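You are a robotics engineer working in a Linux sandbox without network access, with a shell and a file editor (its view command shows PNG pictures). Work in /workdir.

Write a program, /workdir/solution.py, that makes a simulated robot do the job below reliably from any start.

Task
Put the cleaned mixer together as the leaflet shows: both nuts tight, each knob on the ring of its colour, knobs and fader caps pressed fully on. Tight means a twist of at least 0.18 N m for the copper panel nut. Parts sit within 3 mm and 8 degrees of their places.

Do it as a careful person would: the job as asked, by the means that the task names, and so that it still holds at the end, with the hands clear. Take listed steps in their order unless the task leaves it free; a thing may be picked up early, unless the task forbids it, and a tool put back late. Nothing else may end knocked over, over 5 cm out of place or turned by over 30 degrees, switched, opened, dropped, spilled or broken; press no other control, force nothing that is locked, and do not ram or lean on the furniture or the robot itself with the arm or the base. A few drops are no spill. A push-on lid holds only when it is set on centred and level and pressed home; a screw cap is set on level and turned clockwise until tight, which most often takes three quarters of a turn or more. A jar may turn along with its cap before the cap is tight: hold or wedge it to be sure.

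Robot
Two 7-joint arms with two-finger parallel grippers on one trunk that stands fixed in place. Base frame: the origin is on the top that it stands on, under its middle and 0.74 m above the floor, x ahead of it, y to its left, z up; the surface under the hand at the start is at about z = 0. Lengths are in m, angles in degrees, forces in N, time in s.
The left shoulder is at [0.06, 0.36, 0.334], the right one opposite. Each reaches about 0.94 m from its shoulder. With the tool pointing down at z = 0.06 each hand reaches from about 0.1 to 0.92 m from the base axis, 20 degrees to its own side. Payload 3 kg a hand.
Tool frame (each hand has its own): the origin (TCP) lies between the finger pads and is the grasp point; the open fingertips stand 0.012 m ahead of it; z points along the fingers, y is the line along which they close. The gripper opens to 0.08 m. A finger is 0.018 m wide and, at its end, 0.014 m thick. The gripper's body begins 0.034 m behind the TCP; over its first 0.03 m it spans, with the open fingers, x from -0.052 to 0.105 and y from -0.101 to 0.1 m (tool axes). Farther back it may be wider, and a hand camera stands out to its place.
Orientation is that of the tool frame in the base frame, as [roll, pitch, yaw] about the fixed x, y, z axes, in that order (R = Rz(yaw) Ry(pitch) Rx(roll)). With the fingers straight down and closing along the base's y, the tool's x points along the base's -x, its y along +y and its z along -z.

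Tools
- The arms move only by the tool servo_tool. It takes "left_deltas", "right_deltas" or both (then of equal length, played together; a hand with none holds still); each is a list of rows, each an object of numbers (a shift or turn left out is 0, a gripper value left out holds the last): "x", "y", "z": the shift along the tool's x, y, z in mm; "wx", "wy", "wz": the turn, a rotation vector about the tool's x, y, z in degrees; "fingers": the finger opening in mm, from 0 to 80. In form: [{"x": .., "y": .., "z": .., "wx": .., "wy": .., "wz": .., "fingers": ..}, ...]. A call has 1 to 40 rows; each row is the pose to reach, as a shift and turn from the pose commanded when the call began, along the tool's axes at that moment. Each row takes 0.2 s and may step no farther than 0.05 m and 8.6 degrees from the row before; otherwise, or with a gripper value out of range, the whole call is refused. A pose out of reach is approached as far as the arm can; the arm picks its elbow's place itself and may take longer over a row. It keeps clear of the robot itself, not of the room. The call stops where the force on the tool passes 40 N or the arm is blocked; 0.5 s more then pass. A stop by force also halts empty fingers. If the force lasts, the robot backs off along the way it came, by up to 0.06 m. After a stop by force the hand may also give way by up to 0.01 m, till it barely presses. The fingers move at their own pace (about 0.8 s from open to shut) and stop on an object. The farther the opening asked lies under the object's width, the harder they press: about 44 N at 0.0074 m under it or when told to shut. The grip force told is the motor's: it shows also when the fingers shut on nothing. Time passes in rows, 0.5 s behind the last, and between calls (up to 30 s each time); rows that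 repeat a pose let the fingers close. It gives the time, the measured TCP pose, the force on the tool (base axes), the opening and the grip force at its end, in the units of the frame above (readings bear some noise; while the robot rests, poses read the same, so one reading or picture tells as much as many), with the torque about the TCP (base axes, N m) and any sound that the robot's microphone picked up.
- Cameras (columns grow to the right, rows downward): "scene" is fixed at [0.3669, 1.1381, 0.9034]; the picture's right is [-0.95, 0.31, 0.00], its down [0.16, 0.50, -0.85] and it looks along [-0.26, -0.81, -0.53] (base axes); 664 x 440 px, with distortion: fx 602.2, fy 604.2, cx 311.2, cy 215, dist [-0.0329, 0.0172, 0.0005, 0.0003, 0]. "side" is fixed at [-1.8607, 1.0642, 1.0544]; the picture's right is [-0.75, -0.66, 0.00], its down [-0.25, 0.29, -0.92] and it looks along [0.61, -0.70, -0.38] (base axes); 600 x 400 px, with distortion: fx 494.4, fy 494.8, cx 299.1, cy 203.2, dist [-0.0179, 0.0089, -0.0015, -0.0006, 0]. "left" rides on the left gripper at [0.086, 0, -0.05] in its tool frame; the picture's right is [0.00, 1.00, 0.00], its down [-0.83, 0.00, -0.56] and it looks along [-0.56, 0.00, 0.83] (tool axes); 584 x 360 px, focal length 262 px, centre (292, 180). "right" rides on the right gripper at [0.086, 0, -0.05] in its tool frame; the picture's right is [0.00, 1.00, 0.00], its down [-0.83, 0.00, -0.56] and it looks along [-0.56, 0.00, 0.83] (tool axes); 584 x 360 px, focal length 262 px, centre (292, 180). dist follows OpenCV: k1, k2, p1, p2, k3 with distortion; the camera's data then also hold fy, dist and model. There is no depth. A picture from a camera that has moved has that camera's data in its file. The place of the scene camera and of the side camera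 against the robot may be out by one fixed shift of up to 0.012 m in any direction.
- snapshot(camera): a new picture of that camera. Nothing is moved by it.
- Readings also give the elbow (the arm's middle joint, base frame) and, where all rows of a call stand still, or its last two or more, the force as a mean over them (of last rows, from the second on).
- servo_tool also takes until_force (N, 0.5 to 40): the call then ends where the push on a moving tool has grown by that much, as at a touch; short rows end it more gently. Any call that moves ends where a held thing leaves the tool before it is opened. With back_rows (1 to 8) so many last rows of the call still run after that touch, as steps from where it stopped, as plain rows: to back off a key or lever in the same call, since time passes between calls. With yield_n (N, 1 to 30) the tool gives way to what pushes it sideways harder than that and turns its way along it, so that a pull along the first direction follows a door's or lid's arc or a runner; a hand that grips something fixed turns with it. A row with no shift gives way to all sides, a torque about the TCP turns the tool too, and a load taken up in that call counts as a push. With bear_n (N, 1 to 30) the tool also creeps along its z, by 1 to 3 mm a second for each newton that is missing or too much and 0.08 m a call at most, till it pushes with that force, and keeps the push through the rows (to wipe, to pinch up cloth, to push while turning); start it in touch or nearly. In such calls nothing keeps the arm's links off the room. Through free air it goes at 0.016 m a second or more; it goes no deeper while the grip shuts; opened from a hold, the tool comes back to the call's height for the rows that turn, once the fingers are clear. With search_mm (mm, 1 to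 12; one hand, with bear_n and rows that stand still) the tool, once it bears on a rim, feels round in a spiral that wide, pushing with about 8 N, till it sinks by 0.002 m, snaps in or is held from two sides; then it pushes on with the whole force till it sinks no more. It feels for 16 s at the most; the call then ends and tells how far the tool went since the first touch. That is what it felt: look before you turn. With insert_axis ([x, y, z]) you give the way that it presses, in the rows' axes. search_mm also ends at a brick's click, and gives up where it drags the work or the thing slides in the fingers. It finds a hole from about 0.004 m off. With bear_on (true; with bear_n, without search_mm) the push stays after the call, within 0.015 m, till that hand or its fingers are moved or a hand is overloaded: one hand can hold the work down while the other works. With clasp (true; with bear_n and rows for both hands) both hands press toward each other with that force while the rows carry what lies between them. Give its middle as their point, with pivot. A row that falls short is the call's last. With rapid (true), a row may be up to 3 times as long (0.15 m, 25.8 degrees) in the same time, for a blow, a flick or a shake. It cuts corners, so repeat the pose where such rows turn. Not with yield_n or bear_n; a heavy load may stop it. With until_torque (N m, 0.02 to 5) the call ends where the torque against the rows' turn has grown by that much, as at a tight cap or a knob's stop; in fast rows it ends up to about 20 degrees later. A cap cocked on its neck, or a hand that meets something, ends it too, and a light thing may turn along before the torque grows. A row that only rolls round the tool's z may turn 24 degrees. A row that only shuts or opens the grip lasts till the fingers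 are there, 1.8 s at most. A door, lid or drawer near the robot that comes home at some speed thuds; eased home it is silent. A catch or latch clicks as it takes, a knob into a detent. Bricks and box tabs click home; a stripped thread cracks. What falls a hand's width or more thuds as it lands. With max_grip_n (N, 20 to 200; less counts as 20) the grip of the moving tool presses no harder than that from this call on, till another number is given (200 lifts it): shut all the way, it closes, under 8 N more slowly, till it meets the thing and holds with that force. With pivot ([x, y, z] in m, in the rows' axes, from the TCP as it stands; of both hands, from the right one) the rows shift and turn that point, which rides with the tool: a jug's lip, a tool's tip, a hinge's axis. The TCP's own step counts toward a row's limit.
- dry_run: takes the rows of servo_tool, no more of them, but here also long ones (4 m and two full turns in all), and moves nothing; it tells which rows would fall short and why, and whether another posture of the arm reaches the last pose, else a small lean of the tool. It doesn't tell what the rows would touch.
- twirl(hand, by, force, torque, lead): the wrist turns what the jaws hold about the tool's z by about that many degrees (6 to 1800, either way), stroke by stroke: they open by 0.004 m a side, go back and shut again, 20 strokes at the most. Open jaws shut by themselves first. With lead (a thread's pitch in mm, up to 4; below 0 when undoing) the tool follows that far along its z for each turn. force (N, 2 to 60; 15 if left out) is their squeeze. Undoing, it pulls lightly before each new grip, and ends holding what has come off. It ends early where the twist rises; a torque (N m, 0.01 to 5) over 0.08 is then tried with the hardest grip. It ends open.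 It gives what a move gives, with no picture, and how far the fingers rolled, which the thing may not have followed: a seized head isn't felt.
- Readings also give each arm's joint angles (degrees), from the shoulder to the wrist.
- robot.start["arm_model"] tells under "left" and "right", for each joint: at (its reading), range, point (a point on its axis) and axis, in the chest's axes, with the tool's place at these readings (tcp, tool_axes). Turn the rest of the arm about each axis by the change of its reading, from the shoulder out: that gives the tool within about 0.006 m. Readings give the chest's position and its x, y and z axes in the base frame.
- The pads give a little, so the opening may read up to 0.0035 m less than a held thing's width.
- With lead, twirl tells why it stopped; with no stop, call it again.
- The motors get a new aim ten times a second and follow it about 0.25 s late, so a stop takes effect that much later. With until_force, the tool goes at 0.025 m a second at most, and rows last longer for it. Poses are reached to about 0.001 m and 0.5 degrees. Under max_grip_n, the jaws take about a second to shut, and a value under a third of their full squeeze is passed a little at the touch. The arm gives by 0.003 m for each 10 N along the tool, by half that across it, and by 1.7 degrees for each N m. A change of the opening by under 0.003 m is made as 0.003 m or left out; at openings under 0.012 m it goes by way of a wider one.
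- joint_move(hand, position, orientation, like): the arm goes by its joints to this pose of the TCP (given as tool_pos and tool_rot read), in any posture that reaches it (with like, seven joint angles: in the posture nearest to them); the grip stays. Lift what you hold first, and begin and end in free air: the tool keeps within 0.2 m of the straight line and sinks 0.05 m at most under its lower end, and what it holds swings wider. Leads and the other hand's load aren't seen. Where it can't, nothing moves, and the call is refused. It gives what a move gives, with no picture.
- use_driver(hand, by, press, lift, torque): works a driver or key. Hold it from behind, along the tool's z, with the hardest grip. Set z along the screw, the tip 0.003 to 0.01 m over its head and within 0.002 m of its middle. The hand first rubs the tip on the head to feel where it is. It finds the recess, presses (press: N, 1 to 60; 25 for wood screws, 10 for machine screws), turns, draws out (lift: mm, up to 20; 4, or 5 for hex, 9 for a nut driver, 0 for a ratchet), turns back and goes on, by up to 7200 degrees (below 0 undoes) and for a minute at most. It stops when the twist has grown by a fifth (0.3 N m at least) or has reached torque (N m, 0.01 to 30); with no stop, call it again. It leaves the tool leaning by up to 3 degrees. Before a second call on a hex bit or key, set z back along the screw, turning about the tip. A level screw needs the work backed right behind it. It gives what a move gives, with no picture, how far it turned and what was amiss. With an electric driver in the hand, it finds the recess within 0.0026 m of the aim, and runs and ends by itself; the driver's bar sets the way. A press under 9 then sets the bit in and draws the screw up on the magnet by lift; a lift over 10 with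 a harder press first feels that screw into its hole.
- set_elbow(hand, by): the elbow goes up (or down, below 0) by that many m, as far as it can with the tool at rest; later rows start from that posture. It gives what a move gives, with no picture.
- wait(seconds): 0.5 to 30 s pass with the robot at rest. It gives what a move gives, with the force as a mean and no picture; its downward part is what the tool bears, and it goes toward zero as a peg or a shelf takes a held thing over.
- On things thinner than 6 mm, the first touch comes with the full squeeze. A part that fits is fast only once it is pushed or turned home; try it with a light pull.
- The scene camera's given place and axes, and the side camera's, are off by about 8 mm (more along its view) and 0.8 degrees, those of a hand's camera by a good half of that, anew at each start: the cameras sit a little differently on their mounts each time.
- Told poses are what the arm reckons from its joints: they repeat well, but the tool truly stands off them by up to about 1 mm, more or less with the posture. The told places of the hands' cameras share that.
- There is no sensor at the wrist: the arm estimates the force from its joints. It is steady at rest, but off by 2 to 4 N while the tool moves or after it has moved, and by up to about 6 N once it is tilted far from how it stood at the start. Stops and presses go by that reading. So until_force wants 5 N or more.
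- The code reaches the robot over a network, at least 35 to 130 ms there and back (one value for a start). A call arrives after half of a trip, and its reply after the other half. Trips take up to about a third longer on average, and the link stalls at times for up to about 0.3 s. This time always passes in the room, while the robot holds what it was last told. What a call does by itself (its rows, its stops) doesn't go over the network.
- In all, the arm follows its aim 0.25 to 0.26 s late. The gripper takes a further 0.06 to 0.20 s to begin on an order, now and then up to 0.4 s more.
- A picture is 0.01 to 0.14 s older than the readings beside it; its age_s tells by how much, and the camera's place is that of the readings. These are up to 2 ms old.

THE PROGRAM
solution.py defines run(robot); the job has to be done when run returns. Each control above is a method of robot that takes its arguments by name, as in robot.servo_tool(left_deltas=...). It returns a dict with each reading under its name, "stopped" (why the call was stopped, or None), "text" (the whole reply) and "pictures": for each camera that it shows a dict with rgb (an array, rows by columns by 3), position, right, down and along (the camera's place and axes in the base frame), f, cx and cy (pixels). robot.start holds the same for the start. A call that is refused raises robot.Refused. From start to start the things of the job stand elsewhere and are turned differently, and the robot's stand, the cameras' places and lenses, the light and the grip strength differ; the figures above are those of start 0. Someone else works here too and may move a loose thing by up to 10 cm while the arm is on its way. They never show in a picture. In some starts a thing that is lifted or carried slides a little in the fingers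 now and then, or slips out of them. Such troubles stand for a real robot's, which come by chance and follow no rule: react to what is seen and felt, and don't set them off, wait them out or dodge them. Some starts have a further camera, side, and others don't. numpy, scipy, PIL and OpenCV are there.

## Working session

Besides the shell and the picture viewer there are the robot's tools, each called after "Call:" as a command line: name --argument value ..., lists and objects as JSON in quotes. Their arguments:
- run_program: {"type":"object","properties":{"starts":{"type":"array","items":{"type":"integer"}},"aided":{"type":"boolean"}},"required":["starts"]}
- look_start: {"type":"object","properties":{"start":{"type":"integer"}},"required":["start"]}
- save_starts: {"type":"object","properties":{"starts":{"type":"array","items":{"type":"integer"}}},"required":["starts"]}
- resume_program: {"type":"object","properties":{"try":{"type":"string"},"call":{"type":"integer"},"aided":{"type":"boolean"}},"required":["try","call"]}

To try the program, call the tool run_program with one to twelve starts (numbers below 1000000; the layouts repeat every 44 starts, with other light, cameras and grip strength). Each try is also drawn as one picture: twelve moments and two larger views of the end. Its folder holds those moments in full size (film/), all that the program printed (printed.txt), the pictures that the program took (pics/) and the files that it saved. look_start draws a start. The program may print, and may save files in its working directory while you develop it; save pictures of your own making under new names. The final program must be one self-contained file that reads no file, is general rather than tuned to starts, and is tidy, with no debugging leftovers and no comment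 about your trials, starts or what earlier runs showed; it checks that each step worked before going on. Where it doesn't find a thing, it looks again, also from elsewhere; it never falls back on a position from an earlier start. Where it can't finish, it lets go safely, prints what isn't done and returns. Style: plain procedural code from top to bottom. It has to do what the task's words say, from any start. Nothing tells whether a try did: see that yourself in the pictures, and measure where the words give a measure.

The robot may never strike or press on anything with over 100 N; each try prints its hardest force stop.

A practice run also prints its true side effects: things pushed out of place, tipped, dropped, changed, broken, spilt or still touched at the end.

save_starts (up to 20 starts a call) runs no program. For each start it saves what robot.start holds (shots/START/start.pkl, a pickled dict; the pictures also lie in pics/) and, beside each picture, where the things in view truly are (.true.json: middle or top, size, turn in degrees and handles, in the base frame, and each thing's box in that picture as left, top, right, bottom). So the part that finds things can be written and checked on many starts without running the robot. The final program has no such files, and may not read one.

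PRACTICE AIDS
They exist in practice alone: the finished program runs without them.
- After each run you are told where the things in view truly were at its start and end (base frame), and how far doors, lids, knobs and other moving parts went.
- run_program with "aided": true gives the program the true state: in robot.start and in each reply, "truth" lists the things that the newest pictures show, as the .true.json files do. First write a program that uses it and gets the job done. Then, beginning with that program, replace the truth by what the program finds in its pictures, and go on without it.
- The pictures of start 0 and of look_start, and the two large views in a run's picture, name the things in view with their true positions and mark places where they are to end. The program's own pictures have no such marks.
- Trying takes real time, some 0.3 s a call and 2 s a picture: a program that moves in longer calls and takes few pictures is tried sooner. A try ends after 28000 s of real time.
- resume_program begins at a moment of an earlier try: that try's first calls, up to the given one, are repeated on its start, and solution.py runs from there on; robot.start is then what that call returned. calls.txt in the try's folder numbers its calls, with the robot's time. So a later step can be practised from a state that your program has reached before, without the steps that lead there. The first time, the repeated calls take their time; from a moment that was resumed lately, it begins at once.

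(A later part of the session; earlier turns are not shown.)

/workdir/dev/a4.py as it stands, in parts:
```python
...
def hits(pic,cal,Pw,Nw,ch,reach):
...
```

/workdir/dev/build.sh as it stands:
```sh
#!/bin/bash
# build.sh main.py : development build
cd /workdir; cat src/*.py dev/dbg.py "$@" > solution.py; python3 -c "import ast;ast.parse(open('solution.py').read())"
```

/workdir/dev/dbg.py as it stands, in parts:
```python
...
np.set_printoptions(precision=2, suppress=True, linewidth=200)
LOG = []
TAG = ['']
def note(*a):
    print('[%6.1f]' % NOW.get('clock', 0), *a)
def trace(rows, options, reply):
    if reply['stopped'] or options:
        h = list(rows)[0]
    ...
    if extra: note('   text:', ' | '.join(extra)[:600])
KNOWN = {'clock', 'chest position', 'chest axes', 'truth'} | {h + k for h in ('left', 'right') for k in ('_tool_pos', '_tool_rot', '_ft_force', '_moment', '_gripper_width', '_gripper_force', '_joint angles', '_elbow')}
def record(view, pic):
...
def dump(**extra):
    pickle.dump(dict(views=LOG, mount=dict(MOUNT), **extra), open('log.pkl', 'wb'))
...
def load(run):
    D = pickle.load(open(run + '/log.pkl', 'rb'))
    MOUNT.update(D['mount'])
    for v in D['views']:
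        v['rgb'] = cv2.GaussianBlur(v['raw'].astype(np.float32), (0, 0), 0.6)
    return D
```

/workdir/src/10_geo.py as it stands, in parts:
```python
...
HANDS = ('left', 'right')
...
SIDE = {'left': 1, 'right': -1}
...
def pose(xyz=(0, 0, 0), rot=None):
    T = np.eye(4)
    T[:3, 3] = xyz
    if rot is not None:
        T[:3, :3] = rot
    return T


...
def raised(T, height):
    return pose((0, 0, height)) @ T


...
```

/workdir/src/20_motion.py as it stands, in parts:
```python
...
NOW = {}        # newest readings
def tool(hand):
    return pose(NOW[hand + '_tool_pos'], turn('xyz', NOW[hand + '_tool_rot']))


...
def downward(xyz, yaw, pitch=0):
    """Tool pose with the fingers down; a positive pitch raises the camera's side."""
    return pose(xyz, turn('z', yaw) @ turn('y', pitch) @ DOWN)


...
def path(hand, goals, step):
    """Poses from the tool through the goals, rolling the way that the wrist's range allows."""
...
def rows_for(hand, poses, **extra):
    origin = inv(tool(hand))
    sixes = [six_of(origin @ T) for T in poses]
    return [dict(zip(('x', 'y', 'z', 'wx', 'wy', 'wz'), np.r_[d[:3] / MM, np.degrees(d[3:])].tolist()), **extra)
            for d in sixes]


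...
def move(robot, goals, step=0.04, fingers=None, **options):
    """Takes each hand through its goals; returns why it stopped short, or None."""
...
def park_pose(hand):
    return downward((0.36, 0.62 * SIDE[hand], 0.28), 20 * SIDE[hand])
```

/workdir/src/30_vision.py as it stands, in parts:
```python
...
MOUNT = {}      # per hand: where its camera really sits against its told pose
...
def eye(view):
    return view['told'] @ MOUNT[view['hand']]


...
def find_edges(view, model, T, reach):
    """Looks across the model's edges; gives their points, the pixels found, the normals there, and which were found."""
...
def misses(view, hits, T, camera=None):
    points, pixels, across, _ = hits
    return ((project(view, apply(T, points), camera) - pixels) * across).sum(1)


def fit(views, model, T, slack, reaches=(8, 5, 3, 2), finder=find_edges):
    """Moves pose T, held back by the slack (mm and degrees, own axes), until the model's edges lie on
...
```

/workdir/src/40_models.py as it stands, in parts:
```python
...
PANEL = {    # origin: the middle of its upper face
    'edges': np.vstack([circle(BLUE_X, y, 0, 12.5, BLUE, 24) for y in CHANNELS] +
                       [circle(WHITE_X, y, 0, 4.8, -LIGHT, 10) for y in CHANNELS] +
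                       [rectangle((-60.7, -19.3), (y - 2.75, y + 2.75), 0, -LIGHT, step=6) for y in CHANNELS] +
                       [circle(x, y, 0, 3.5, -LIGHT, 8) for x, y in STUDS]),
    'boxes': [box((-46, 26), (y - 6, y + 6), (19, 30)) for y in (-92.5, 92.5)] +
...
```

View /tmp/a.png

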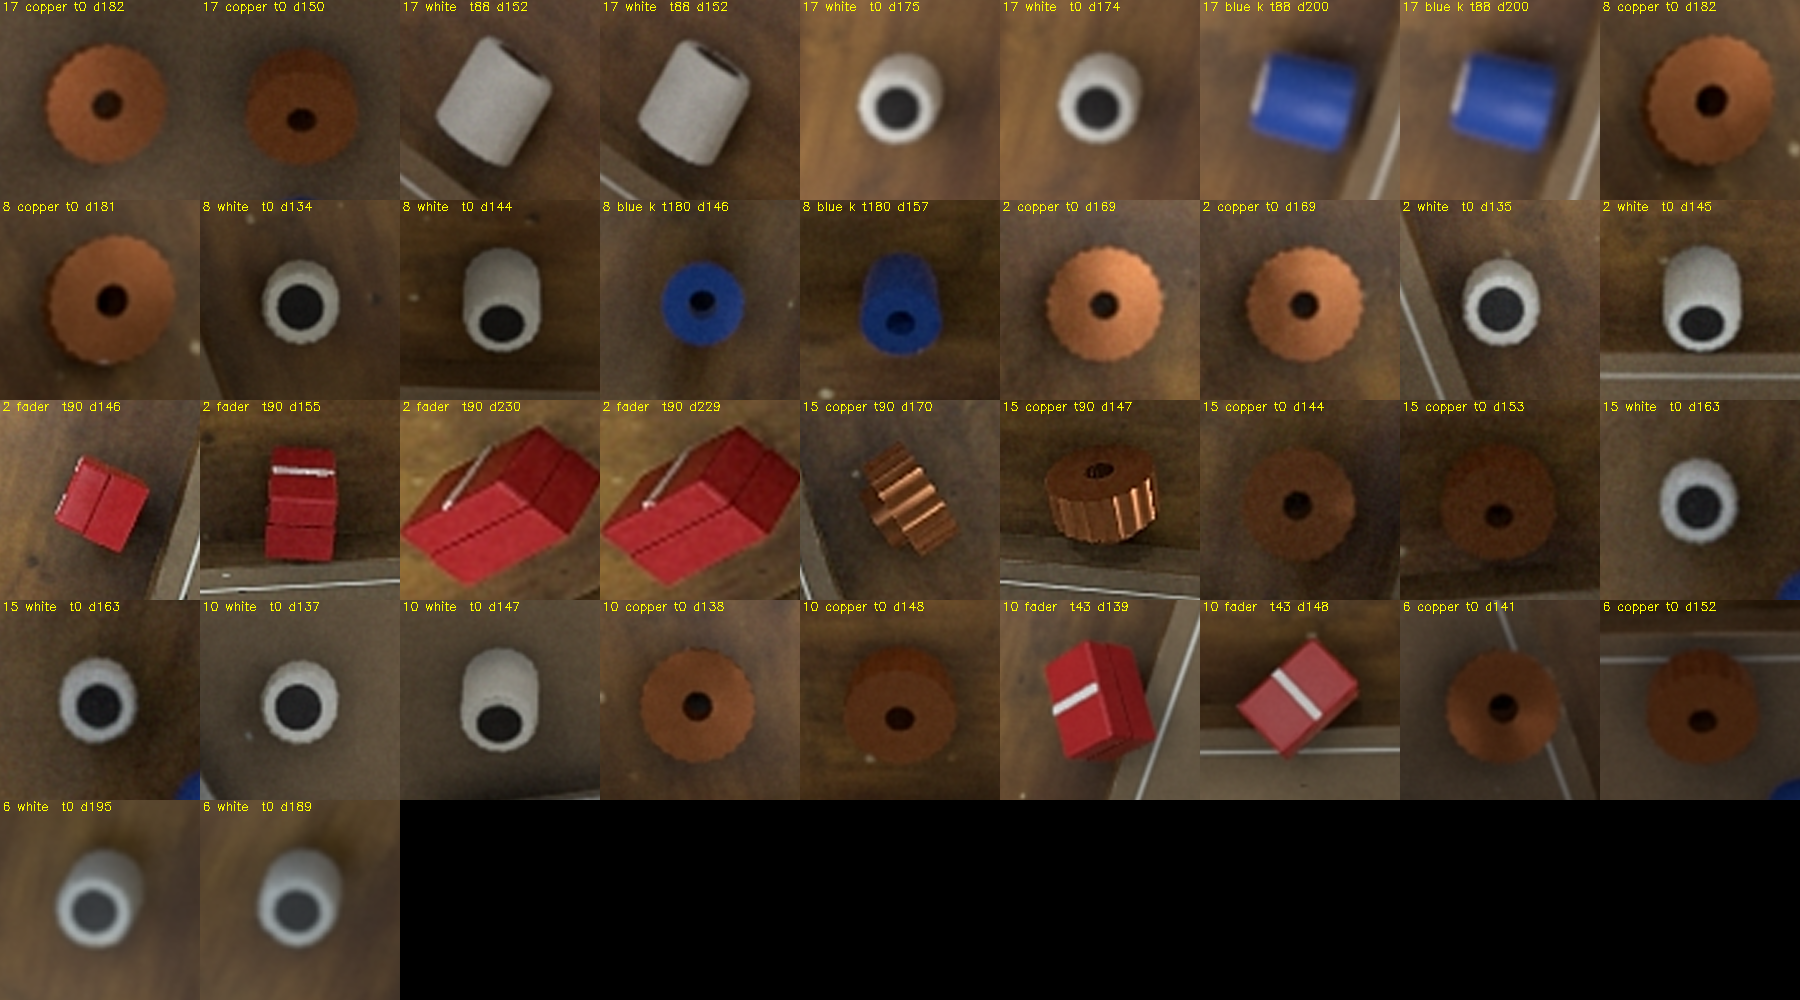

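```bash
cd /workdir; python3 - <<'E'
import re
s=open('dev/dbg.py').read()
s=s.replace("""    print('[%6.1f]' % NOW.get('clock', 0), *a)""","""    if OUT:
        print('[%6.1f]' % NOW.get('clock', 0), *a, file=OUT[0], flush=True)
    else:
        print(*a)""").replace("LOG = []","LOG = []\nOUT = []\ndef begin(robot):\n    OUT[:] = [open('notes.txt', 'w')]\n    NOW.update(robot.start)\n    MOUNT.update(left=np.eye(4), right=np.eye(4))").replace("KNOWN = {","KNOWN = {'head pan, tilt', ")
open('dev/dbg.py','w').write(s)
E
cat > dev/p4.py <<'E'
def run(robot):
    begin(robot)
    move(robot, {h: [pose((-0.08, 0, 0.03)) @ tool(h), park_pose(h)] for h in HANDS})
    res = {}
    p = robot.start['left_tool_pos']
    hand = 'left' if p[1] < 0.1 or p[1] > 0.3 else 'right'
    xs = (0.17, 0.24) if p[0] > 0.6 else (0.2, 0.13, 0.3)
    s = SIDE[hand]
    move(robot, {hand: downward((0.42, 0.2 * s, 0.2), 0)})
    for x in xs:
        for y in np.arange(-0.3, 0.48, 0.075) * s:
            for yaw in range(-180, 180, 30):
                G = downward((x, y, 0.014), yaw)
                P = path(hand, [raised(G, 0.08)], 0.04)
                P = P[:-1][3::4] + [P[-1], G]
                r = robot.dry_run(**{hand + '_deltas': rows_for(hand, P)})
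                res[hand, x, round(y, 3), yaw] = r['text']
    pickle.dump(res, open('reach.pkl', 'wb'))
E
dev/build.sh dev/p4.py
cat > dev/a7.py <<'E'
exec(open('dev/lib.py').read())
for s in (17,8,2,15,10,6):
    D=load(f'runs/005_start{s}')
    for h in HANDS:
        V=[v for v in D['views'] if v['tag']=='calib' and v['hand']==h]
        P=[t for t in D['truth'] if t['name']=='mixer panel'][0]['centre']
        T0=pose((P[0],P[1],0.0265)); out=[]
        for g in (1,1.5,2.2):
            v=dict(V[0]); v['rgb']=cv2.GaussianBlur((v['raw'].astype(np.float32)/140)**g*140,(0,0),0.6)
            T,sh=fit([v],PANEL,T0,(20,20,0.01,0.01,0.01,10),(3,2,2)); hits=find_edges(v,PANEL,T,2); r=misses(v,hits,T)
            out.append('g%.1f '%g+' '.join('%5.2f'%np.median(r[m]) for m in (abs(hits[0][:,0]-0.038)<0.014,abs(hits[0][:,0]-0.003)<0.006,hits[0][:,0]<-0.015)))
        print(s,h,' | '.join(out))
E
python3 dev/a7.py
```

```text
17 left g1.0  0.34  0.51  0.38 | g1.5 -0.02  0.24  0.10 | g2.2 -0.53 -0.04 -0.13
17 right g1.0  0.25  0.23  0.25 | g1.5 -0.11  0.06  0.08 | g2.2 -0.67 -0.10 -0.13
8 left g1.0  0.26  0.19  0.13 | g1.5 -0.10  0.04  0.00 | g2.2 -0.93 -0.10 -0.13
8 right g1.0  0.21  0.26  0.21 | g1.5 -0.19  0.06  0.05 | g2.2 -0.87 -0.15 -0.15
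2 left g1.0  0.03 -0.04 -0.05 | g1.5 -0.14 -0.11 -0.09 | g2.2 -1.25 -0.13 -0.13
2 right g1.0  0.29  0.23  0.20 | g1.5 -0.13  0.05  0.04 | g2.2 -0.73 -0.12 -0.14
15 left g1.0  0.22  0.32  0.21 | g1.5 -0.22  0.10  0.05 | g2.2 -0.92 -0.07 -0.14
15 right g1.0  0.01 -0.06 -0.02 | g1.5 -0.14 -0.10 -0.05 | g2.2 -1.26 -0.10 -0.11
10 left g1.0  0.18  0.15  0.09 | g1.5 -0.21 -0.01 -0.04 | g2.2 -0.99 -0.13 -0.15
10 right g1.0  0.17  0.14  0.13 | g1.5 -0.12 -0.02 -0.00 | g2.2 -0.88 -0.14 -0.18
6 left g1.0  0.35  0.48  0.38 | g1.5 -0.03  0.24  0.13 | g2.2 -0.68 -0.05 -0.10
6 right g1.0  0.27  0.35  0.30 | g1.5 -0.10  0.13  0.08 | g2.2 -0.72 -0.10 -0.18
```

Call:
run_program --starts '[0,1,3,4]'

```text
start 0: the program ran to its end; ended at 51 s after 266 calls; force stops 0; side effects: none; picture: runs/006_start0/film.png
truly, at the start (base frame, m): channel card middle [0.371, -0.255, 0.031], turned 10.0 degrees; channel card middle [0.478, -0.341, 0.031], turned -8.0 degrees; channel card middle [0.316, -0.436, 0.031], turned -68.0 degrees; mixer panel middle [0.41, 0.21, 0.04], turned -90.0 degrees; copper panel nut middle [0.247, 0.242, 0.019], turned 68.0 degrees; copper panel nut middle [0.25, -0.089, 0.019], turned 50.0 degrees; blue knob middle [0.171, -0.195, 0.009], turned -130.0 degrees; white knob middle [0.199, -0.088, 0.009], turned 128.0 degrees; fader cap middle [0.292, -0.28, 0.02], turned 32.0 degrees; blue knob middle [0.236, -0.219, 0.021], turned 120.0 degrees; white knob middle [0.183, -0.265, 0.009], turned -79.0 degrees; fader cap middle [0.239, -0.321, 0.02], turned 111.0 degrees; blue knob middle [0.173, 0.114, 0.009], turned 98.0 degrees; white knob middle [0.182, -0.309, 0.009], turned -127.0 degrees; fader cap middle [0.231, 0.0,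 0.02], turned 61.0 degrees; mixer leaflet middle [0.636, -0.026, 0.133], turned -90.0 degrees
truly, at the end (base frame, m): channel card middle [0.371, -0.255, 0.031], turned 10.0 degrees; channel card middle [0.478, -0.341, 0.031], turned -8.0 degrees; channel card middle [0.316, -0.436, 0.031], turned -68.0 degrees; mixer panel middle [0.41, 0.21, 0.04], turned -90.0 degrees; copper panel nut middle [0.247, 0.242, 0.019], turned 68.0 degrees; copper panel nut middle [0.25, -0.089, 0.019], turned 50.0 degrees; blue knob middle [0.171, -0.195, 0.009], turned -130.0 degrees; white knob middle [0.199, -0.088, 0.009], turned 128.0 degrees; fader cap middle [0.292, -0.28, 0.02], turned 32.0 degrees; blue knob middle [0.236, -0.219, 0.021], turned 120.0 degrees; white knob middle [0.183, -0.265, 0.009], turned -79.0 degrees; fader cap middle [0.239, -0.321, 0.02], turned 111.0 degrees; blue knob middle [0.173, 0.114, 0.009], turned 98.0 degrees; white knob middle [0.182, -0.309, 0.009], turned -127.0 degrees; fader cap middle [0.231, 0.0, 0.02], turned 61.0 degrees; mixer case middle [0.415, -0.05, 0.037], turned -90.0 degrees

start 1: the program ran to its end; ended at 33 s after 398 calls; force stops 0; side effects: none; picture: runs/006_start1/film.png
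truly, at the start (base frame, m): channel card middle [0.42, -0.17, 0.031], turned -90.0 degrees; channel card middle [0.475, -0.277, 0.031], turned 78.0 degrees; channel card middle [0.362, -0.39, 0.031], turned 46.0 degrees; mixer panel middle [0.41, 0.26, 0.04], turned -90.0 degrees; copper panel nut middle [0.27, -0.019, 0.019], turned 57.0 degrees; copper panel nut middle [0.222, 0.229, 0.019], turned 175.0 degrees; blue knob middle [0.216, -0.124, 0.021], turned 58.0 degrees; white knob middle [0.18, 0.239, 0.009], turned 35.0 degrees; fader cap middle [0.196, -0.193, 0.012], turned -48.0 degrees; blue knob middle [0.191, 0.174, 0.009], turned -24.0 degrees; white knob middle [0.296, 0.321, 0.021], turned 36.0 degrees; fader cap middle [0.19, -0.015, 0.007], turned 12.0 degrees; blue knob middle [0.241, 0.162, 0.021], turned 87.0 degrees; white knob middle [0.23, 0.045, 0.021], turned 0.0 degrees; fader cap middle [0.217, -0.357, 0.02], turned 28.0 degrees; mixer leaflet middle [0.642, 0.013, 0.133], turned -89.0 degrees
truly, at the end (base frame, m): channel card middle [0.42, -0.17, 0.031], turned -90.0 degrees; channel card middle [0.475, -0.277, 0.031], turned 78.0 degrees; channel card middle [0.362, -0.39, 0.031], turned 46.0 degrees; mixer panel middle [0.41, 0.26, 0.04], turned -90.0 degrees; copper panel nut middle [0.27, -0.019, 0.019], turned 57.0 degrees; copper panel nut middle [0.222, 0.229, 0.019], turned 175.0 degrees; blue knob middle [0.216, -0.124, 0.021], turned 58.0 degrees; white knob middle [0.18, 0.239, 0.009], turned 35.0 degrees; fader cap middle [0.196, -0.193, 0.012], turned -48.0 degrees; blue knob middle [0.191, 0.174, 0.009], turned -24.0 degrees; white knob middle [0.296, 0.321, 0.021], turned 36.0 degrees; fader cap middle [0.19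, -0.015, 0.007], turned 12.0 degrees; blue knob middle [0.241, 0.162, 0.021], turned 87.0 degrees; white knob middle [0.23, 0.045, 0.021], turned 0.0 degrees; fader cap middle [0.217, -0.357, 0.02], turned 28.0 degrees; mixer case middle [0.415, 0.0, 0.037], turned -90.0 degrees

start 3: the program ran to its end; ended at 20 s after 266 calls; force stops 0; side effects: none; picture: runs/006_start3/film.png
truly, at the start (base frame, m): channel card middle [0.42, -0.17, 0.031], turned -90.0 degrees; channel card middle [0.398, -0.258, 0.031], turned 85.0 degrees; channel card middle [0.364, -0.375, 0.031], turned 81.0 degrees; mixer panel middle [0.41, 0.26, 0.04], turned -90.0 degrees; copper panel nut middle [0.242, -0.01, 0.019], turned 162.0 degrees; copper panel nut middle [0.181, 0.219, 0.007], turned 116.0 degrees; blue knob middle [0.276, -0.154, 0.021], turned 179.0 degrees; white knob middle [0.24, 0.063, 0.021], turned -166.0 degrees; fader cap middle [0.212, -0.276, 0.02], turned -29.0 degrees; blue knob middle [0.259, -0.071, 0.021], turned -74.0 degrees; white knob middle [0.221, 0.303, 0.021], turned 118.0 degrees; fader cap middle [0.269, -0.302, 0.02], turned -166.0 degrees; blue knob middle [0.174, -0.109, 0.009], turned -97.0 degrees; white knob middle [0.178, -0.047, 0.009], turned -150.0 degrees; fader cap middle [0.195, -0.174, 0.007], turned 103.0 degrees; mixer leaflet middle [0.635, -0.034, 0.133], turned -89.0 degrees
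truly, at the end (base frame, m): channel card middle [0.42, -0.17, 0.031], turned -90.0 degrees; channel card middle [0.398, -0.258, 0.031], turned 85.0 degrees; channel card middle [0.364, -0.375, 0.031], turned 81.0 degrees; mixer panel middle [0.41, 0.26, 0.04], turned -90.0 degrees; copper panel nut middle [0.181, 0.219, 0.007], turned 116.0 degrees; blue knob middle [0.276, -0.154, 0.021], turned 179.0 degrees; fader cap middle [0.212, -0.276, 0.02], turned -29.0 degrees; blue knob middle [0.259, -0.071, 0.021], turned -74.0 degrees; fader cap middle [0.269, -0.302, 0.02], turned -166.0 degrees; blue knob middle [0.174, -0.109, 0.009], turned -97.0 degrees; fader cap middle [0.195, -0.174, 0.007], turned 103.0 degrees; mixer case middle [0.415, 0.0, 0.037], turned -90.0 degrees; brown job board middle [0.365, 0.0, 0.012], turned -90.0 degrees; mixer leaflet middle [0.635, -0.034, 0.133], turned -89.0 degrees

start 4: the program ran to its end; ended at 25 s after 398 calls; force stops 0; side effects: none; picture: runs/006_start4/film.png
truly, at the start (base frame, m): channel card middle [0.44, -0.173, 0.031], turned -84.0 degrees; channel card middle [0.413, -0.257, 0.031], turned -85.0 degrees; channel card middle [0.47, -0.328, 0.031], turned 93.0 degrees; mixer panel middle [0.41, 0.26, 0.04], turned -90.0 degrees; copper panel nut middle [0.284, 0.301, 0.019], turned 58.0 degrees; copper panel nut middle [0.288, 0.149, 0.019], turned -2.0 degrees; blue knob middle [0.224, -0.237, 0.021], turned 175.0 degrees; white knob middle [0.306, 0.088, 0.021], turned -54.0 degrees; fader cap middle [0.182, -0.168, 0.008], turned -96.0 degrees; blue knob middle [0.195, 0.082, 0.009], turned -10.0 degrees; white knob middle [0.191, -0.029, 0.009], turned 139.0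 degrees; fader cap middle [0.178, -0.075, 0.008], turned -44.0 degrees; blue knob middle [0.212, 0.011, 0.021], turned -18.0 degrees; white knob middle [0.26, 0.045, 0.021], turned 63.0 degrees; fader cap middle [0.226, -0.277, 0.02], turned 58.0 degrees; mixer leaflet middle [0.646, -0.058, 0.133], turned -89.0 degrees
truly, at the end (base frame, m): channel card middle [0.44, -0.173, 0.031], turned -84.0 degrees; channel card middle [0.413, -0.257, 0.031], turned -85.0 degrees; channel card middle [0.47, -0.328, 0.031], turned 93.0 degrees; mixer panel middle [0.41, 0.26, 0.04], turned -90.0 degrees; fader cap middle [0.182, -0.168, 0.008], turned -96.0 degrees; blue knob middle [0.195, 0.082, 0.009], turned -10.0 degrees; white knob middle [0.191, -0.029, 0.009], turned 139.0 degrees; fader cap middle [0.178, -0.075, 0.008], turned -44.0 degrees; blue knob middle [0.212, 0.011, 0.021], turned -18.0 degrees; mixer case middle [0.415, 0.0, 0.037], turned -90.0 degrees; mixer leaflet middle [0.646, -0.058, 0.133], turned -89.0 degrees; brown job board middle [0.365, 0.0, 0.012], turned -90.0 degrees; door lever middle [0.664, 0.761, 0.281], turned to -0.0 degrees (shut 0.0, open 40.0)
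truly, parts that move: door lever turns from 0 (shut) to 40 (open) degrees: -0 at the start, -0 to -0 on the way, -0 at the end
```

```bash
cd /workdir; cat > dev/a8.py <<'E'
import pickle,glob,sys
R={}
for f in glob.glob(sys.argv[1]+'_start*/reach.pkl'): R.update(pickle.load(open(f,'rb')))
def code(t):
    if 'fall short' not in t: return '.'
    c='b' if 'body' in t else 'o' if 'other arm' in t else 's' if 'stretch' in t else 'j' if 'joint' in t else '?'
    return c.upper() if 'another posture' in t else c
for h in ('left','right'):
    xs=sorted({k[1] for k in R if k[0]==h}); print(h,xs)
    for y in sorted({k[2] for k in R if k[0]==h}):
        print('%6.3f'%y,'  '.join(''.join(code(R[h,x,y,a]) for a in range(-180,180,30)) for x in xs))
import re
print({re.sub(r'[-\d.]+','N',t) for t in R.values()})
E
python3 dev/a8.py runs/006
```

```text
left [0.13, 0.17, 0.2, 0.24, 0.3]
-0.300 ooobbbbobooo  ooobbbooboob  ooobbbbbbbob  B..bo.ooBboO  ........BBBO
-0.225 oooobbbobbbb  bOOObbobbbbo  ....bb.bbBbo  O.......BBBO  ........BBBB
-0.150 ........BBBB  B.......BBBB  ........BBBB  B.......BBBB  ........BBBB
-0.075 ........BBBB  B.......BBBB  ........BBBB  B.......BBBB  .........BBB
 0.000 ...b..b.BbBB  J.......BBBB  ........JBJB  B.......BBJB  .........BBB
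 0.075 BJBBBBBBJJJJ  J.......JJJJ  ........JJJJ  B........JJJ  .........BJB
 0.150 JJJJJJJJJJJJ  JJJJJJJJJJJJ  JJJJJJJJJJJJ  J........JJJ  .........JJJ
 0.225 jjjjjjjjjjjj  jjjjjjjjjJJJ  JjjJjjJjjJJJ  JJJJJJJJJJJJ  J.........JJ
 0.300 jjjjjjjjjjjj  jjjjjjjjjjjj  jjjjjjjjjjjj  BBjjBbbBbjBJ  JJJJJJJJJJJJ
 0.375 jjbjjjjjjbjb  bjjbjjjjjjjb  jjjbbbbbjbbj  BBJjbJjjjjbB  BBBJBJJJBBBJ
 0.450 bjjbjjjjjbbb  jjjbjjbbbjjj  BBBbbbbbbjbb  BBBBBBBbBBBB  JJ.........J
right [0.13, 0.17, 0.2, 0.24, 0.3]
-0.450 bbbbjjjjjbbj  jjjjbbbbbbjj  BbbjbbbbbjBB  BBBBBbBBBBBB  JJ.........J
-0.375 bbjbjjjjjbjb  bbjjjjjjjjjj  bbbbjjjjjbbj  BBbjjjjJbjJB  BJBBBJJJBBBB
-0.300 jjjjjjjjjjjj  jjjjjjjjjjjj  jjjjjjjjjjjj  BBBjjJjjBjjB  JJJJJJJJJJJJ
-0.225 jjjjjjjjjjjj  jJJJjjjjjjjj  JJJJjjJjjJjj  JJJJJJJJJJJJ  JJJ.........
-0.150 JJJJJJJJJJJJ  JJJJJJJJJJJJ  JJJJJJJJJJJJ  JJJJ........  JJBB........
-0.075 BJJJJBBBBBBB  JJJJJ.......  JJJJJ.......  JJJJ........  JJBB........
-0.000 BBBbJ.b..b..  JBBBB.......  BBBJB.......  BBJBB.......  JBBB........
 0.075 BBBBB.......  BBBBB.......  BBBBB.......  BBBBB.......  BBBB........
 0.150 BBBBB.......  BBBBB.......  BBBBB.......  BBBBB.......  BBBBB.......
 0.225 obbbbooboooo  bobbbbobbOOO  BobBbb.bb...  OOBBB.......  BBBBB.......
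 0.300 ooooboobbooo  oboobbbbbboo  obobbbobbboo  BOobBbo.bb..  OOBBB.......
{'left hand would fall short: row N, N, N, N, N (row N: joint N at its end (N is at the shoulder); short by N m and N degrees; another posture of the arm reaches the last pose)', "left hand would fall short: row N, N (row N: the arm would meet the robot's body; short by N m and N degrees; no clear posture reaches the last pose from here)", 'right hand would fall short: row N, N, N (row N: the arm would meet the other arm; short by N m and N degrees; no clear posture reaches the last pose from here)', 'right hand would fall short: row N, N (row N: the arm would meet the other arm; short by N m and N degrees; another posture of the arm reaches the last pose)', 'right hand would fall short: row N, N, N (row N: joint N, N at its end (N is at the shoulder); short by N m and N degrees; no clear posture reaches the last pose from here; it does with the tool turned by [N, N, N] degrees about the base axes)', 'left hand would fall short: row N, N (row N: joint N at its end (N is at the shoulder); short by N m and N degrees; no clear posture reaches the last pose from here)', 'left hand would fall short: row N, N, N, N (row N: joint N at its end (N is at the shoulder); short by N m and N degrees; no clear posture reaches the last pose from here; it does with the tool turned by [N, N, N] degrees about the base axes)', 'right hand would fall short: row N, N (row N: joint N at its end (N is at the shoulder); short by N m and N degrees; no clear posture reaches the last pose from here; it does with the tool turned by [N, N, N] degrees about the base axes)', "right hand would fall short: row N, N, N, N (row N: the arm would meet the robot's body; short by N m and N degrees; no clear posture reaches the last pose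 from here)", 'right hand would fall short: row N, N (row N: the arm would meet the other arm; short by N m and N degrees; no clear posture reaches the last pose from here)', 'right hand would fall short: row N, N, N, N (row N: joint N at its end (N is at the shoulder); short by N m and N degrees; another posture of the arm reaches the last pose)', "right hand would fall short: row N (row N: the arm would meet the robot's body; short by N m and N degrees; no clear posture reaches the last pose from here; it does with the tool turned by [N, N, N] degrees about the base axes)", "right hand would fall short: row N, N (row N: the arm would meet the robot's body; short by N m and N degrees; no clear posture reaches the last pose from here; it does with the tool turned by [N, N, N] degrees about the base axes)", "right hand would fall short: row N, N, N (row N: the arm would meet the robot's body; short by N m and N degrees; no clear posture reaches the last pose from here; it does with the tool turned by [N, N, N] degrees about the base axes)", 'right hand would fall short: row N, N, N, N, N, N, N (row N: joint N, N at its end (N is at the shoulder); short by N m and N degrees; no clear posture reaches the last pose from here; it does with the tool turned by [N, N, N] degrees about the base axes)', 'left hand would fall short: row N, N, N, N, N (row N: joint N at its end (N is at the shoulder); short by N m and N degrees; no clear posture reaches the last pose from here)', 'right hand would fall short: row N, N (row N: joint N, N at its end (N is at the shoulder); short by N m and N degrees; no clear posture reaches the last pose from here)', 'right hand would fall short: row N, N (row N: joint N at its end (N is at the shoulder); short by N m and N degrees; no clear posture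 reaches the last pose from here)', 'right hand would fall short: row N, N, N (row N: joint N, N at its end (N is at the shoulder); short by N m and N degrees; another posture of the arm reaches the last pose)', 'left hand would fall short: row N, N, N, N, N (row N: joint N, N at its end (N is at the shoulder); short by N m and N degrees; no clear posture reaches the last pose from here)', "right hand would fall short: row N, N, N, N (row N: the arm would meet the robot's body; short by N m and N degrees; no clear posture reaches the last pose from here; it does with the tool turned by [N, N, N] degrees about the base axes)", "left hand would fall short: row N, N, N, N, N, N (row N: the arm would meet the robot's body; short by N m and N degrees; no clear posture reaches the last pose from here; it does with the tool turned by [N, N, N] degrees about the base axes)", 'right hand would fall short: row N, N, N (row N: joint N at its end (N is at the shoulder); short by N m and N degrees; no clear posture reaches the last pose from here; it does with the tool turned by [N, N, N] degrees about the base axes)', 'right hand would fall short: row N, N, N, N, N, N, N (row N: joint N, N at its end (N is at the shoulder); short by N m and N degrees; no clear posture reaches the last pose from here)', 'right hand would fall short: row N, N, N, N (row N: the arm would meet the other arm; short by N m and N degrees; no clear posture reaches the last pose from here)', 'left hand would fall short: row N (row N: joint N at its end (N is at the shoulder); short by N m and N degrees; another posture of the arm reaches the last pose)', 'right hand would fall short: row N (row N: the arm would meet the other arm; short by N m and N degrees; another posture of the arm reaches the last pose)',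 "left hand would fall short: row N, N (row N: the arm would meet the robot's body; short by N m and N degrees; no clear posture reaches the last pose from here; it does with the tool turned by [N, N, N] degrees about the base axes)", "left hand would fall short: row N, N, N, N, N (row N: the arm would meet the robot's body; short by N m and N degrees; no clear posture reaches the last pose from here)", 'right hand would fall short: row N, N (row N: joint N, N at its end (N is at the shoulder); short by N m and N degrees; no clear posture reaches the last pose from here; it does with the tool turned by [N, N, N] degrees about the base axes)', 'left hand would fall short: row N, N (row N: joint N, N at its end (N is at the shoulder); short by N m and N degrees; another posture of the arm reaches the last pose)', "left hand would fall short: row N, N, N, N (row N: the arm would meet the robot's body; short by N m and N degrees; no clear posture reaches the last pose from here; it does with the tool turned by [N, N, N] degrees about the base axes)", 'left hand would fall short: row N, N, N, N (row N: joint N, N at its end (N is at the shoulder); short by N m and N degrees; no clear posture reaches the last pose from here)', "left hand would fall short: row N, N, N (row N: the arm would meet the robot's body; short by N m and N degrees; no clear posture reaches the last pose from here)", 'right hand would fall short: row N, N, N, N, N (row N: joint N, N at its end (N is at the shoulder); short by N m and N degrees; no clear posture reaches the last pose from here; it does with the tool turned by [N, N, N] degrees about the base axes)', 'left hand would fall short: row N, N, N (row N: joint N at its end (N is at the shoulder); short by N m and N degrees; no clear posture reaches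 the last pose from here; it does with the tool turned by [N, N, N] degrees about the base axes)', 'left hand would fall short: row N, N, N (row N: the arm would meet the other arm; short by N m and N degrees; no clear posture reaches the last pose from here; it does with the tool turned by [N, N, N] degrees about the base axes)', 'left hand would fall short: row N (row N: joint N, N at its end (N is at the shoulder); short by N m and N degrees; another posture of the arm reaches the last pose)', 'left hand would fall short: row N, N (row N: the arm would meet the other arm; short by N m and N degrees; no clear posture reaches the last pose from here; it does with the tool turned by [N, N, N] degrees about the base axes)', 'left hand would fall short: row N, N, N, N, N (row N: the arm would meet the other arm; short by N m and N degrees; no clear posture reaches the last pose from here)', "left hand would fall short: row N, N, N, N, N, N (row N: the arm would meet the robot's body; short by N m and N degrees; another posture of the arm reaches the last pose)", "right hand would fall short: row N, N, N, N, N, N (row N: the arm would meet the robot's body; short by N m and N degrees; no clear posture reaches the last pose from here; it does with the tool turned by [N, N, N] degrees about the base axes)", "right hand would fall short: row N, N, N, N, N (row N: the arm would meet the robot's body; short by N m and N degrees; another posture of the arm reaches the last pose)", 'left hand would fall short: row N, N, N, N (row N: joint N at its end (N is at the shoulder); short by N m and N degrees; another posture of the arm reaches the last pose)', "right hand would fall short: row N, N, N, N, N (row N: the arm would meet the robot's body; short by N m and N degrees; no clear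 posture reaches the last pose from here)", "left hand would fall short: row N, N, N, N, N (row N: the arm would meet the robot's body; short by N m and N degrees; no clear posture reaches the last pose from here; it does with the tool turned by [N, N, N] degrees about the base axes)", 'left hand would fall short: row N, N (row N: joint N at its end (N is at the shoulder); short by N m and N degrees; another posture of the arm reaches the last pose)', "right hand would fall short: row N, N, N, N, N, N (row N: the arm would meet the robot's body; short by N m and N degrees; another posture of the arm reaches the last pose)", "left hand would fall short: row N, N, N, N (row N: the arm would meet the robot's body; short by N m and N degrees; no clear posture reaches the last pose from here)", 'right hand would fall short: row N, N, N, N (row N: joint N, N at its end (N is at the shoulder); short by N m and N degrees; no clear posture reaches the last pose from here; it does with the tool turned by [N, N, N] degrees about the base axes)', 'right hand would fall short: row N, N, N, N, N, N (row N: joint N, N at its end (N is at the shoulder); short by N m and N degrees; no clear posture reaches the last pose from here; it does with the tool turned by [N, N, N] degrees about the base axes)', "right hand would fall short: row N, N, N, N, N (row N: the arm would meet the robot's body; short by N m and N degrees; no clear posture reaches the last pose from here; it does with the tool turned by [N, N, N] degrees about the base axes)", 'left hand would fall short: row N, N, N, N, N, N (row N: joint N, N at its end (N is at the shoulder); short by N m and N degrees; no clear posture reaches the last pose from here; it does with the tool turned by [N, N, N] degrees about the base axes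)', 'left hand would fall short: row N, N, N, N, N (row N: joint N, N at its end (N is at the shoulder); short by N m and N degrees; no clear posture reaches the last pose from here; it does with the tool turned by [N, N, N] degrees about the base axes)', 'left hand would fall short: row N, N (row N: the arm would meet the other arm; short by N m and N degrees; another posture of the arm reaches the last pose)', 'left hand would fall short: row N, N (row N: joint N, N at its end (N is at the shoulder); short by N m and N degrees; no clear posture reaches the last pose from here)', 'left hand would fall short: row N, N, N, N, N, N (row N: joint N at its end (N is at the shoulder); short by N m and N degrees; no clear posture reaches the last pose from here; it does with the tool turned by [N, N, N] degrees about the base axes)', 'right hand would fall short: row N, N, N, N, N (row N: joint N at its end (N is at the shoulder); short by N m and N degrees; another posture of the arm reaches the last pose)', "right hand would fall short: row N, N (row N: the arm would meet the robot's body; short by N m and N degrees; another posture of the arm reaches the last pose)", 'right hand would fall short: row N, N, N, N (row N: joint N, N at its end (N is at the shoulder); short by N m and N degrees; no clear posture reaches the last pose from here)', 'left hand would fall short: row N, N, N (row N: joint N at its end (N is at the shoulder); short by N m and N degrees; no clear posture reaches the last pose from here)', 'left hand would fall short: row N, N (row N: joint N at its end (N is at the shoulder); short by N m and N degrees; no clear posture reaches the last pose from here; it does with the tool turned by [N, N, N] degrees about the base axes)', 'left hand would fall short: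 row N (row N: the arm would meet the other arm; short by N m and N degrees; another posture of the arm reaches the last pose)', 'left hand would fall short: row N, N (row N: the arm would meet the other arm; short by N m and N degrees; no clear posture reaches the last pose from here)', 'every row is in reach', 'left hand would fall short: row N, N, N (row N: joint N, N at its end (N is at the shoulder); short by N m and N degrees; no clear posture reaches the last pose from here)', "right hand would fall short: row N, N, N, N (row N: the arm would meet the robot's body; short by N m and N degrees; another posture of the arm reaches the last pose)", 'left hand would fall short: row N, N, N, N (row N: joint N, N at its end (N is at the shoulder); short by N m and N degrees; another posture of the arm reaches the last pose)', 'right hand would fall short: row N, N, N (row N: joint N at its end (N is at the shoulder); short by N m and N degrees; no clear posture reaches the last pose from here)', "left hand would fall short: row N, N, N, N (row N: the arm would meet the robot's body; short by N m and N degrees; another posture of the arm reaches the last pose)", "left hand would fall short: row N, N, N, N, N (row N: the arm would meet the robot's body; short by N m and N degrees; another posture of the arm reaches the last pose)", 'right hand would fall short: row N, N, N, N (row N: the arm would meet the other arm; short by N m and N degrees; no clear posture reaches the last pose from here; it does with the tool turned by [N, N, N] degrees about the base axes)', 'right hand would fall short: row N, N, N, N, N (row N: joint N, N at its end (N is at the shoulder); short by N m and N degrees; no clear posture reaches the last pose from here)', 'right hand would fall short: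 row N, N, N, N, N (row N: the arm would meet the other arm; short by N m and N degrees; no clear posture reaches the last pose from here)', "left hand would fall short: row N, N, N (row N: the arm would meet the robot's body; short by N m and N degrees; another posture of the arm reaches the last pose)", 'right hand would fall short: row N, N, N, N, N, N (row N: joint N, N at its end (N is at the shoulder); short by N m and N degrees; no clear posture reaches the last pose from here)', 'right hand would fall short: row N, N, N, N, N (row N: joint N at its end (N is at the shoulder); short by N m and N degrees; no clear posture reaches the last pose from here)', 'left hand would fall short: row N, N, N (row N: the arm would meet the other arm; short by N m and N degrees; no clear posture reaches the last pose from here)', 'right hand would fall short: row N, N (row N: joint N, N at its end (N is at the shoulder); short by N m and N degrees; another posture of the arm reaches the last pose)', 'right hand would fall short: row N, N, N, N, N (row N: joint N, N at its end (N is at the shoulder); short by N m and N degrees; another posture of the arm reaches the last pose)', 'right hand would fall short: row N, N, N, N, N, N (row N: joint N at its end (N is at the shoulder); short by N m and N degrees; another posture of the arm reaches the last pose)', 'left hand would fall short: row N, N, N, N (row N: the arm would meet the other arm; short by N m and N degrees; no clear posture reaches the last pose from here)', 'right hand would fall short: row N, N, N (row N: joint N at its end (N is at the shoulder); short by N m and N degrees; another posture of the arm reaches the last pose)', 'right hand would fall short: row N, N, N, N (row N: joint N at its end (N is at the shoulder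); short by N m and N degrees; no clear posture reaches the last pose from here; it does with the tool turned by [N, N, N] degrees about the base axes)', "left hand would fall short: row N (row N: the arm would meet the robot's body; short by N m and N degrees; no clear posture reaches the last pose from here; it does with the tool turned by [N, N, N] degrees about the base axes)", 'right hand would fall short: row N, N, N, N, N, N (row N: joint N at its end (N is at the shoulder); short by N m and N degrees; no clear posture reaches the last pose from here; it does with the tool turned by [N, N, N] degrees about the base axes)', 'left hand would fall short: row N, N, N, N, N (row N: joint N at its end (N is at the shoulder); short by N m and N degrees; no clear posture reaches the last pose from here; it does with the tool turned by [N, N, N] degrees about the base axes)', "left hand would fall short: row N, N, N, N, N, N (row N: the arm would meet the robot's body; short by N m and N degrees; no clear posture reaches the last pose from here)", 'left hand would fall short: row N, N, N, N, N, N (row N: joint N, N at its end (N is at the shoulder); short by N m and N degrees; another posture of the arm reaches the last pose)', 'right hand would fall short: row N, N, N, N, N (row N: joint N at its end (N is at the shoulder); short by N m and N degrees; no clear posture reaches the last pose from here; it does with the tool turned by [N, N, N] degrees about the base axes)', 'right hand would fall short: row N, N, N, N, N, N (row N: joint N, N at its end (N is at the shoulder); short by N m and N degrees; another posture of the arm reaches the last pose)', "right hand would fall short: row N, N, N, N, N, N (row N: the arm would meet the robot's body; short by N m and N degrees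; no clear posture reaches the last pose from here)", 'left hand would fall short: row N, N, N, N (row N: joint N, N at its end (N is at the shoulder); short by N m and N degrees; no clear posture reaches the last pose from here; it does with the tool turned by [N, N, N] degrees about the base axes)', 'right hand would fall short: row N (row N: joint N at its end (N is at the shoulder); short by N m and N degrees; another posture of the arm reaches the last pose)', 'left hand would fall short: row N, N, N (row N: the arm would meet the other arm; short by N m and N degrees; another posture of the arm reaches the last pose)', "left hand would fall short: row N, N, N (row N: the arm would meet the robot's body; short by N m and N degrees; no clear posture reaches the last pose from here; it does with the tool turned by [N, N, N] degrees about the base axes)", 'right hand would fall short: row N (row N: joint N, N at its end (N is at the shoulder); short by N m and N degrees; another posture of the arm reaches the last pose)', 'left hand would fall short: row N, N, N, N (row N: joint N at its end (N is at the shoulder); short by N m and N degrees; no clear posture reaches the last pose from here)', 'right hand would fall short: row N, N, N (row N: the arm would meet the other arm; short by N m and N degrees; no clear posture reaches the last pose from here; it does with the tool turned by [N, N, N] degrees about the base axes)', "right hand would fall short: row N, N, N (row N: the arm would meet the robot's body; short by N m and N degrees; another posture of the arm reaches the last pose)", 'left hand would fall short: row N, N, N (row N: joint N at its end (N is at the shoulder); short by N m and N degrees; another posture of the arm reaches the last pose)', 'left hand would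 fall short: row N, N, N, N (row N: the arm would meet the other arm; short by N m and N degrees; no clear posture reaches the last pose from here; it does with the tool turned by [N, N, N] degrees about the base axes)', 'right hand would fall short: row N, N (row N: joint N at its end (N is at the shoulder); short by N m and N degrees; another posture of the arm reaches the last pose)', 'left hand would fall short: row N, N, N (row N: joint N, N at its end (N is at the shoulder); short by N m and N degrees; another posture of the arm reaches the last pose)', 'left hand would fall short: row N, N, N, N, N (row N: joint N, N at its end (N is at the shoulder); short by N m and N degrees; another posture of the arm reaches the last pose)', "right hand would fall short: row N (row N: the arm would meet the robot's body; short by N m and N degrees; another posture of the arm reaches the last pose)", 'right hand would fall short: row N, N, N, N (row N: joint N at its end (N is at the shoulder); short by N m and N degrees; no clear posture reaches the last pose from here)', "right hand would fall short: row N, N, N (row N: the arm would meet the robot's body; short by N m and N degrees; no clear posture reaches the last pose from here)", 'left hand would fall short: row N, N, N, N, N, N (row N: joint N, N at its end (N is at the shoulder); short by N m and N degrees; no clear posture reaches the last pose from here)', 'right hand would fall short: row N, N, N (row N: joint N, N at its end (N is at the shoulder); short by N m and N degrees; no clear posture reaches the last pose from here)', 'right hand would fall short: row N, N, N (row N: the arm would meet the other arm; short by N m and N degrees; another posture of the arm reaches the last pose)', "right hand would fall short: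 row N, N, N, N, N, N, N (row N: the arm would meet the robot's body; short by N m and N degrees; no clear posture reaches the last pose from here)", "left hand would fall short: row N, N (row N: the arm would meet the robot's body; short by N m and N degrees; another posture of the arm reaches the last pose)", 'right hand would fall short: row N, N (row N: the arm would meet the other arm; short by N m and N degrees; no clear posture reaches the last pose from here; it does with the tool turned by [N, N, N] degrees about the base axes)', "right hand would fall short: row N, N (row N: the arm would meet the robot's body; short by N m and N degrees; no clear posture reaches the last pose from here)", "left hand would fall short: row N (row N: the arm would meet the robot's body; short by N m and N degrees; another posture of the arm reaches the last pose)", 'right hand would fall short: row N, N, N, N (row N: joint N, N at its end (N is at the shoulder); short by N m and N degrees; another posture of the arm reaches the last pose)', 'left hand would fall short: row N, N, N, N, N, N (row N: joint N at its end (N is at the shoulder); short by N m and N degrees; no clear posture reaches the last pose from here)'}
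```

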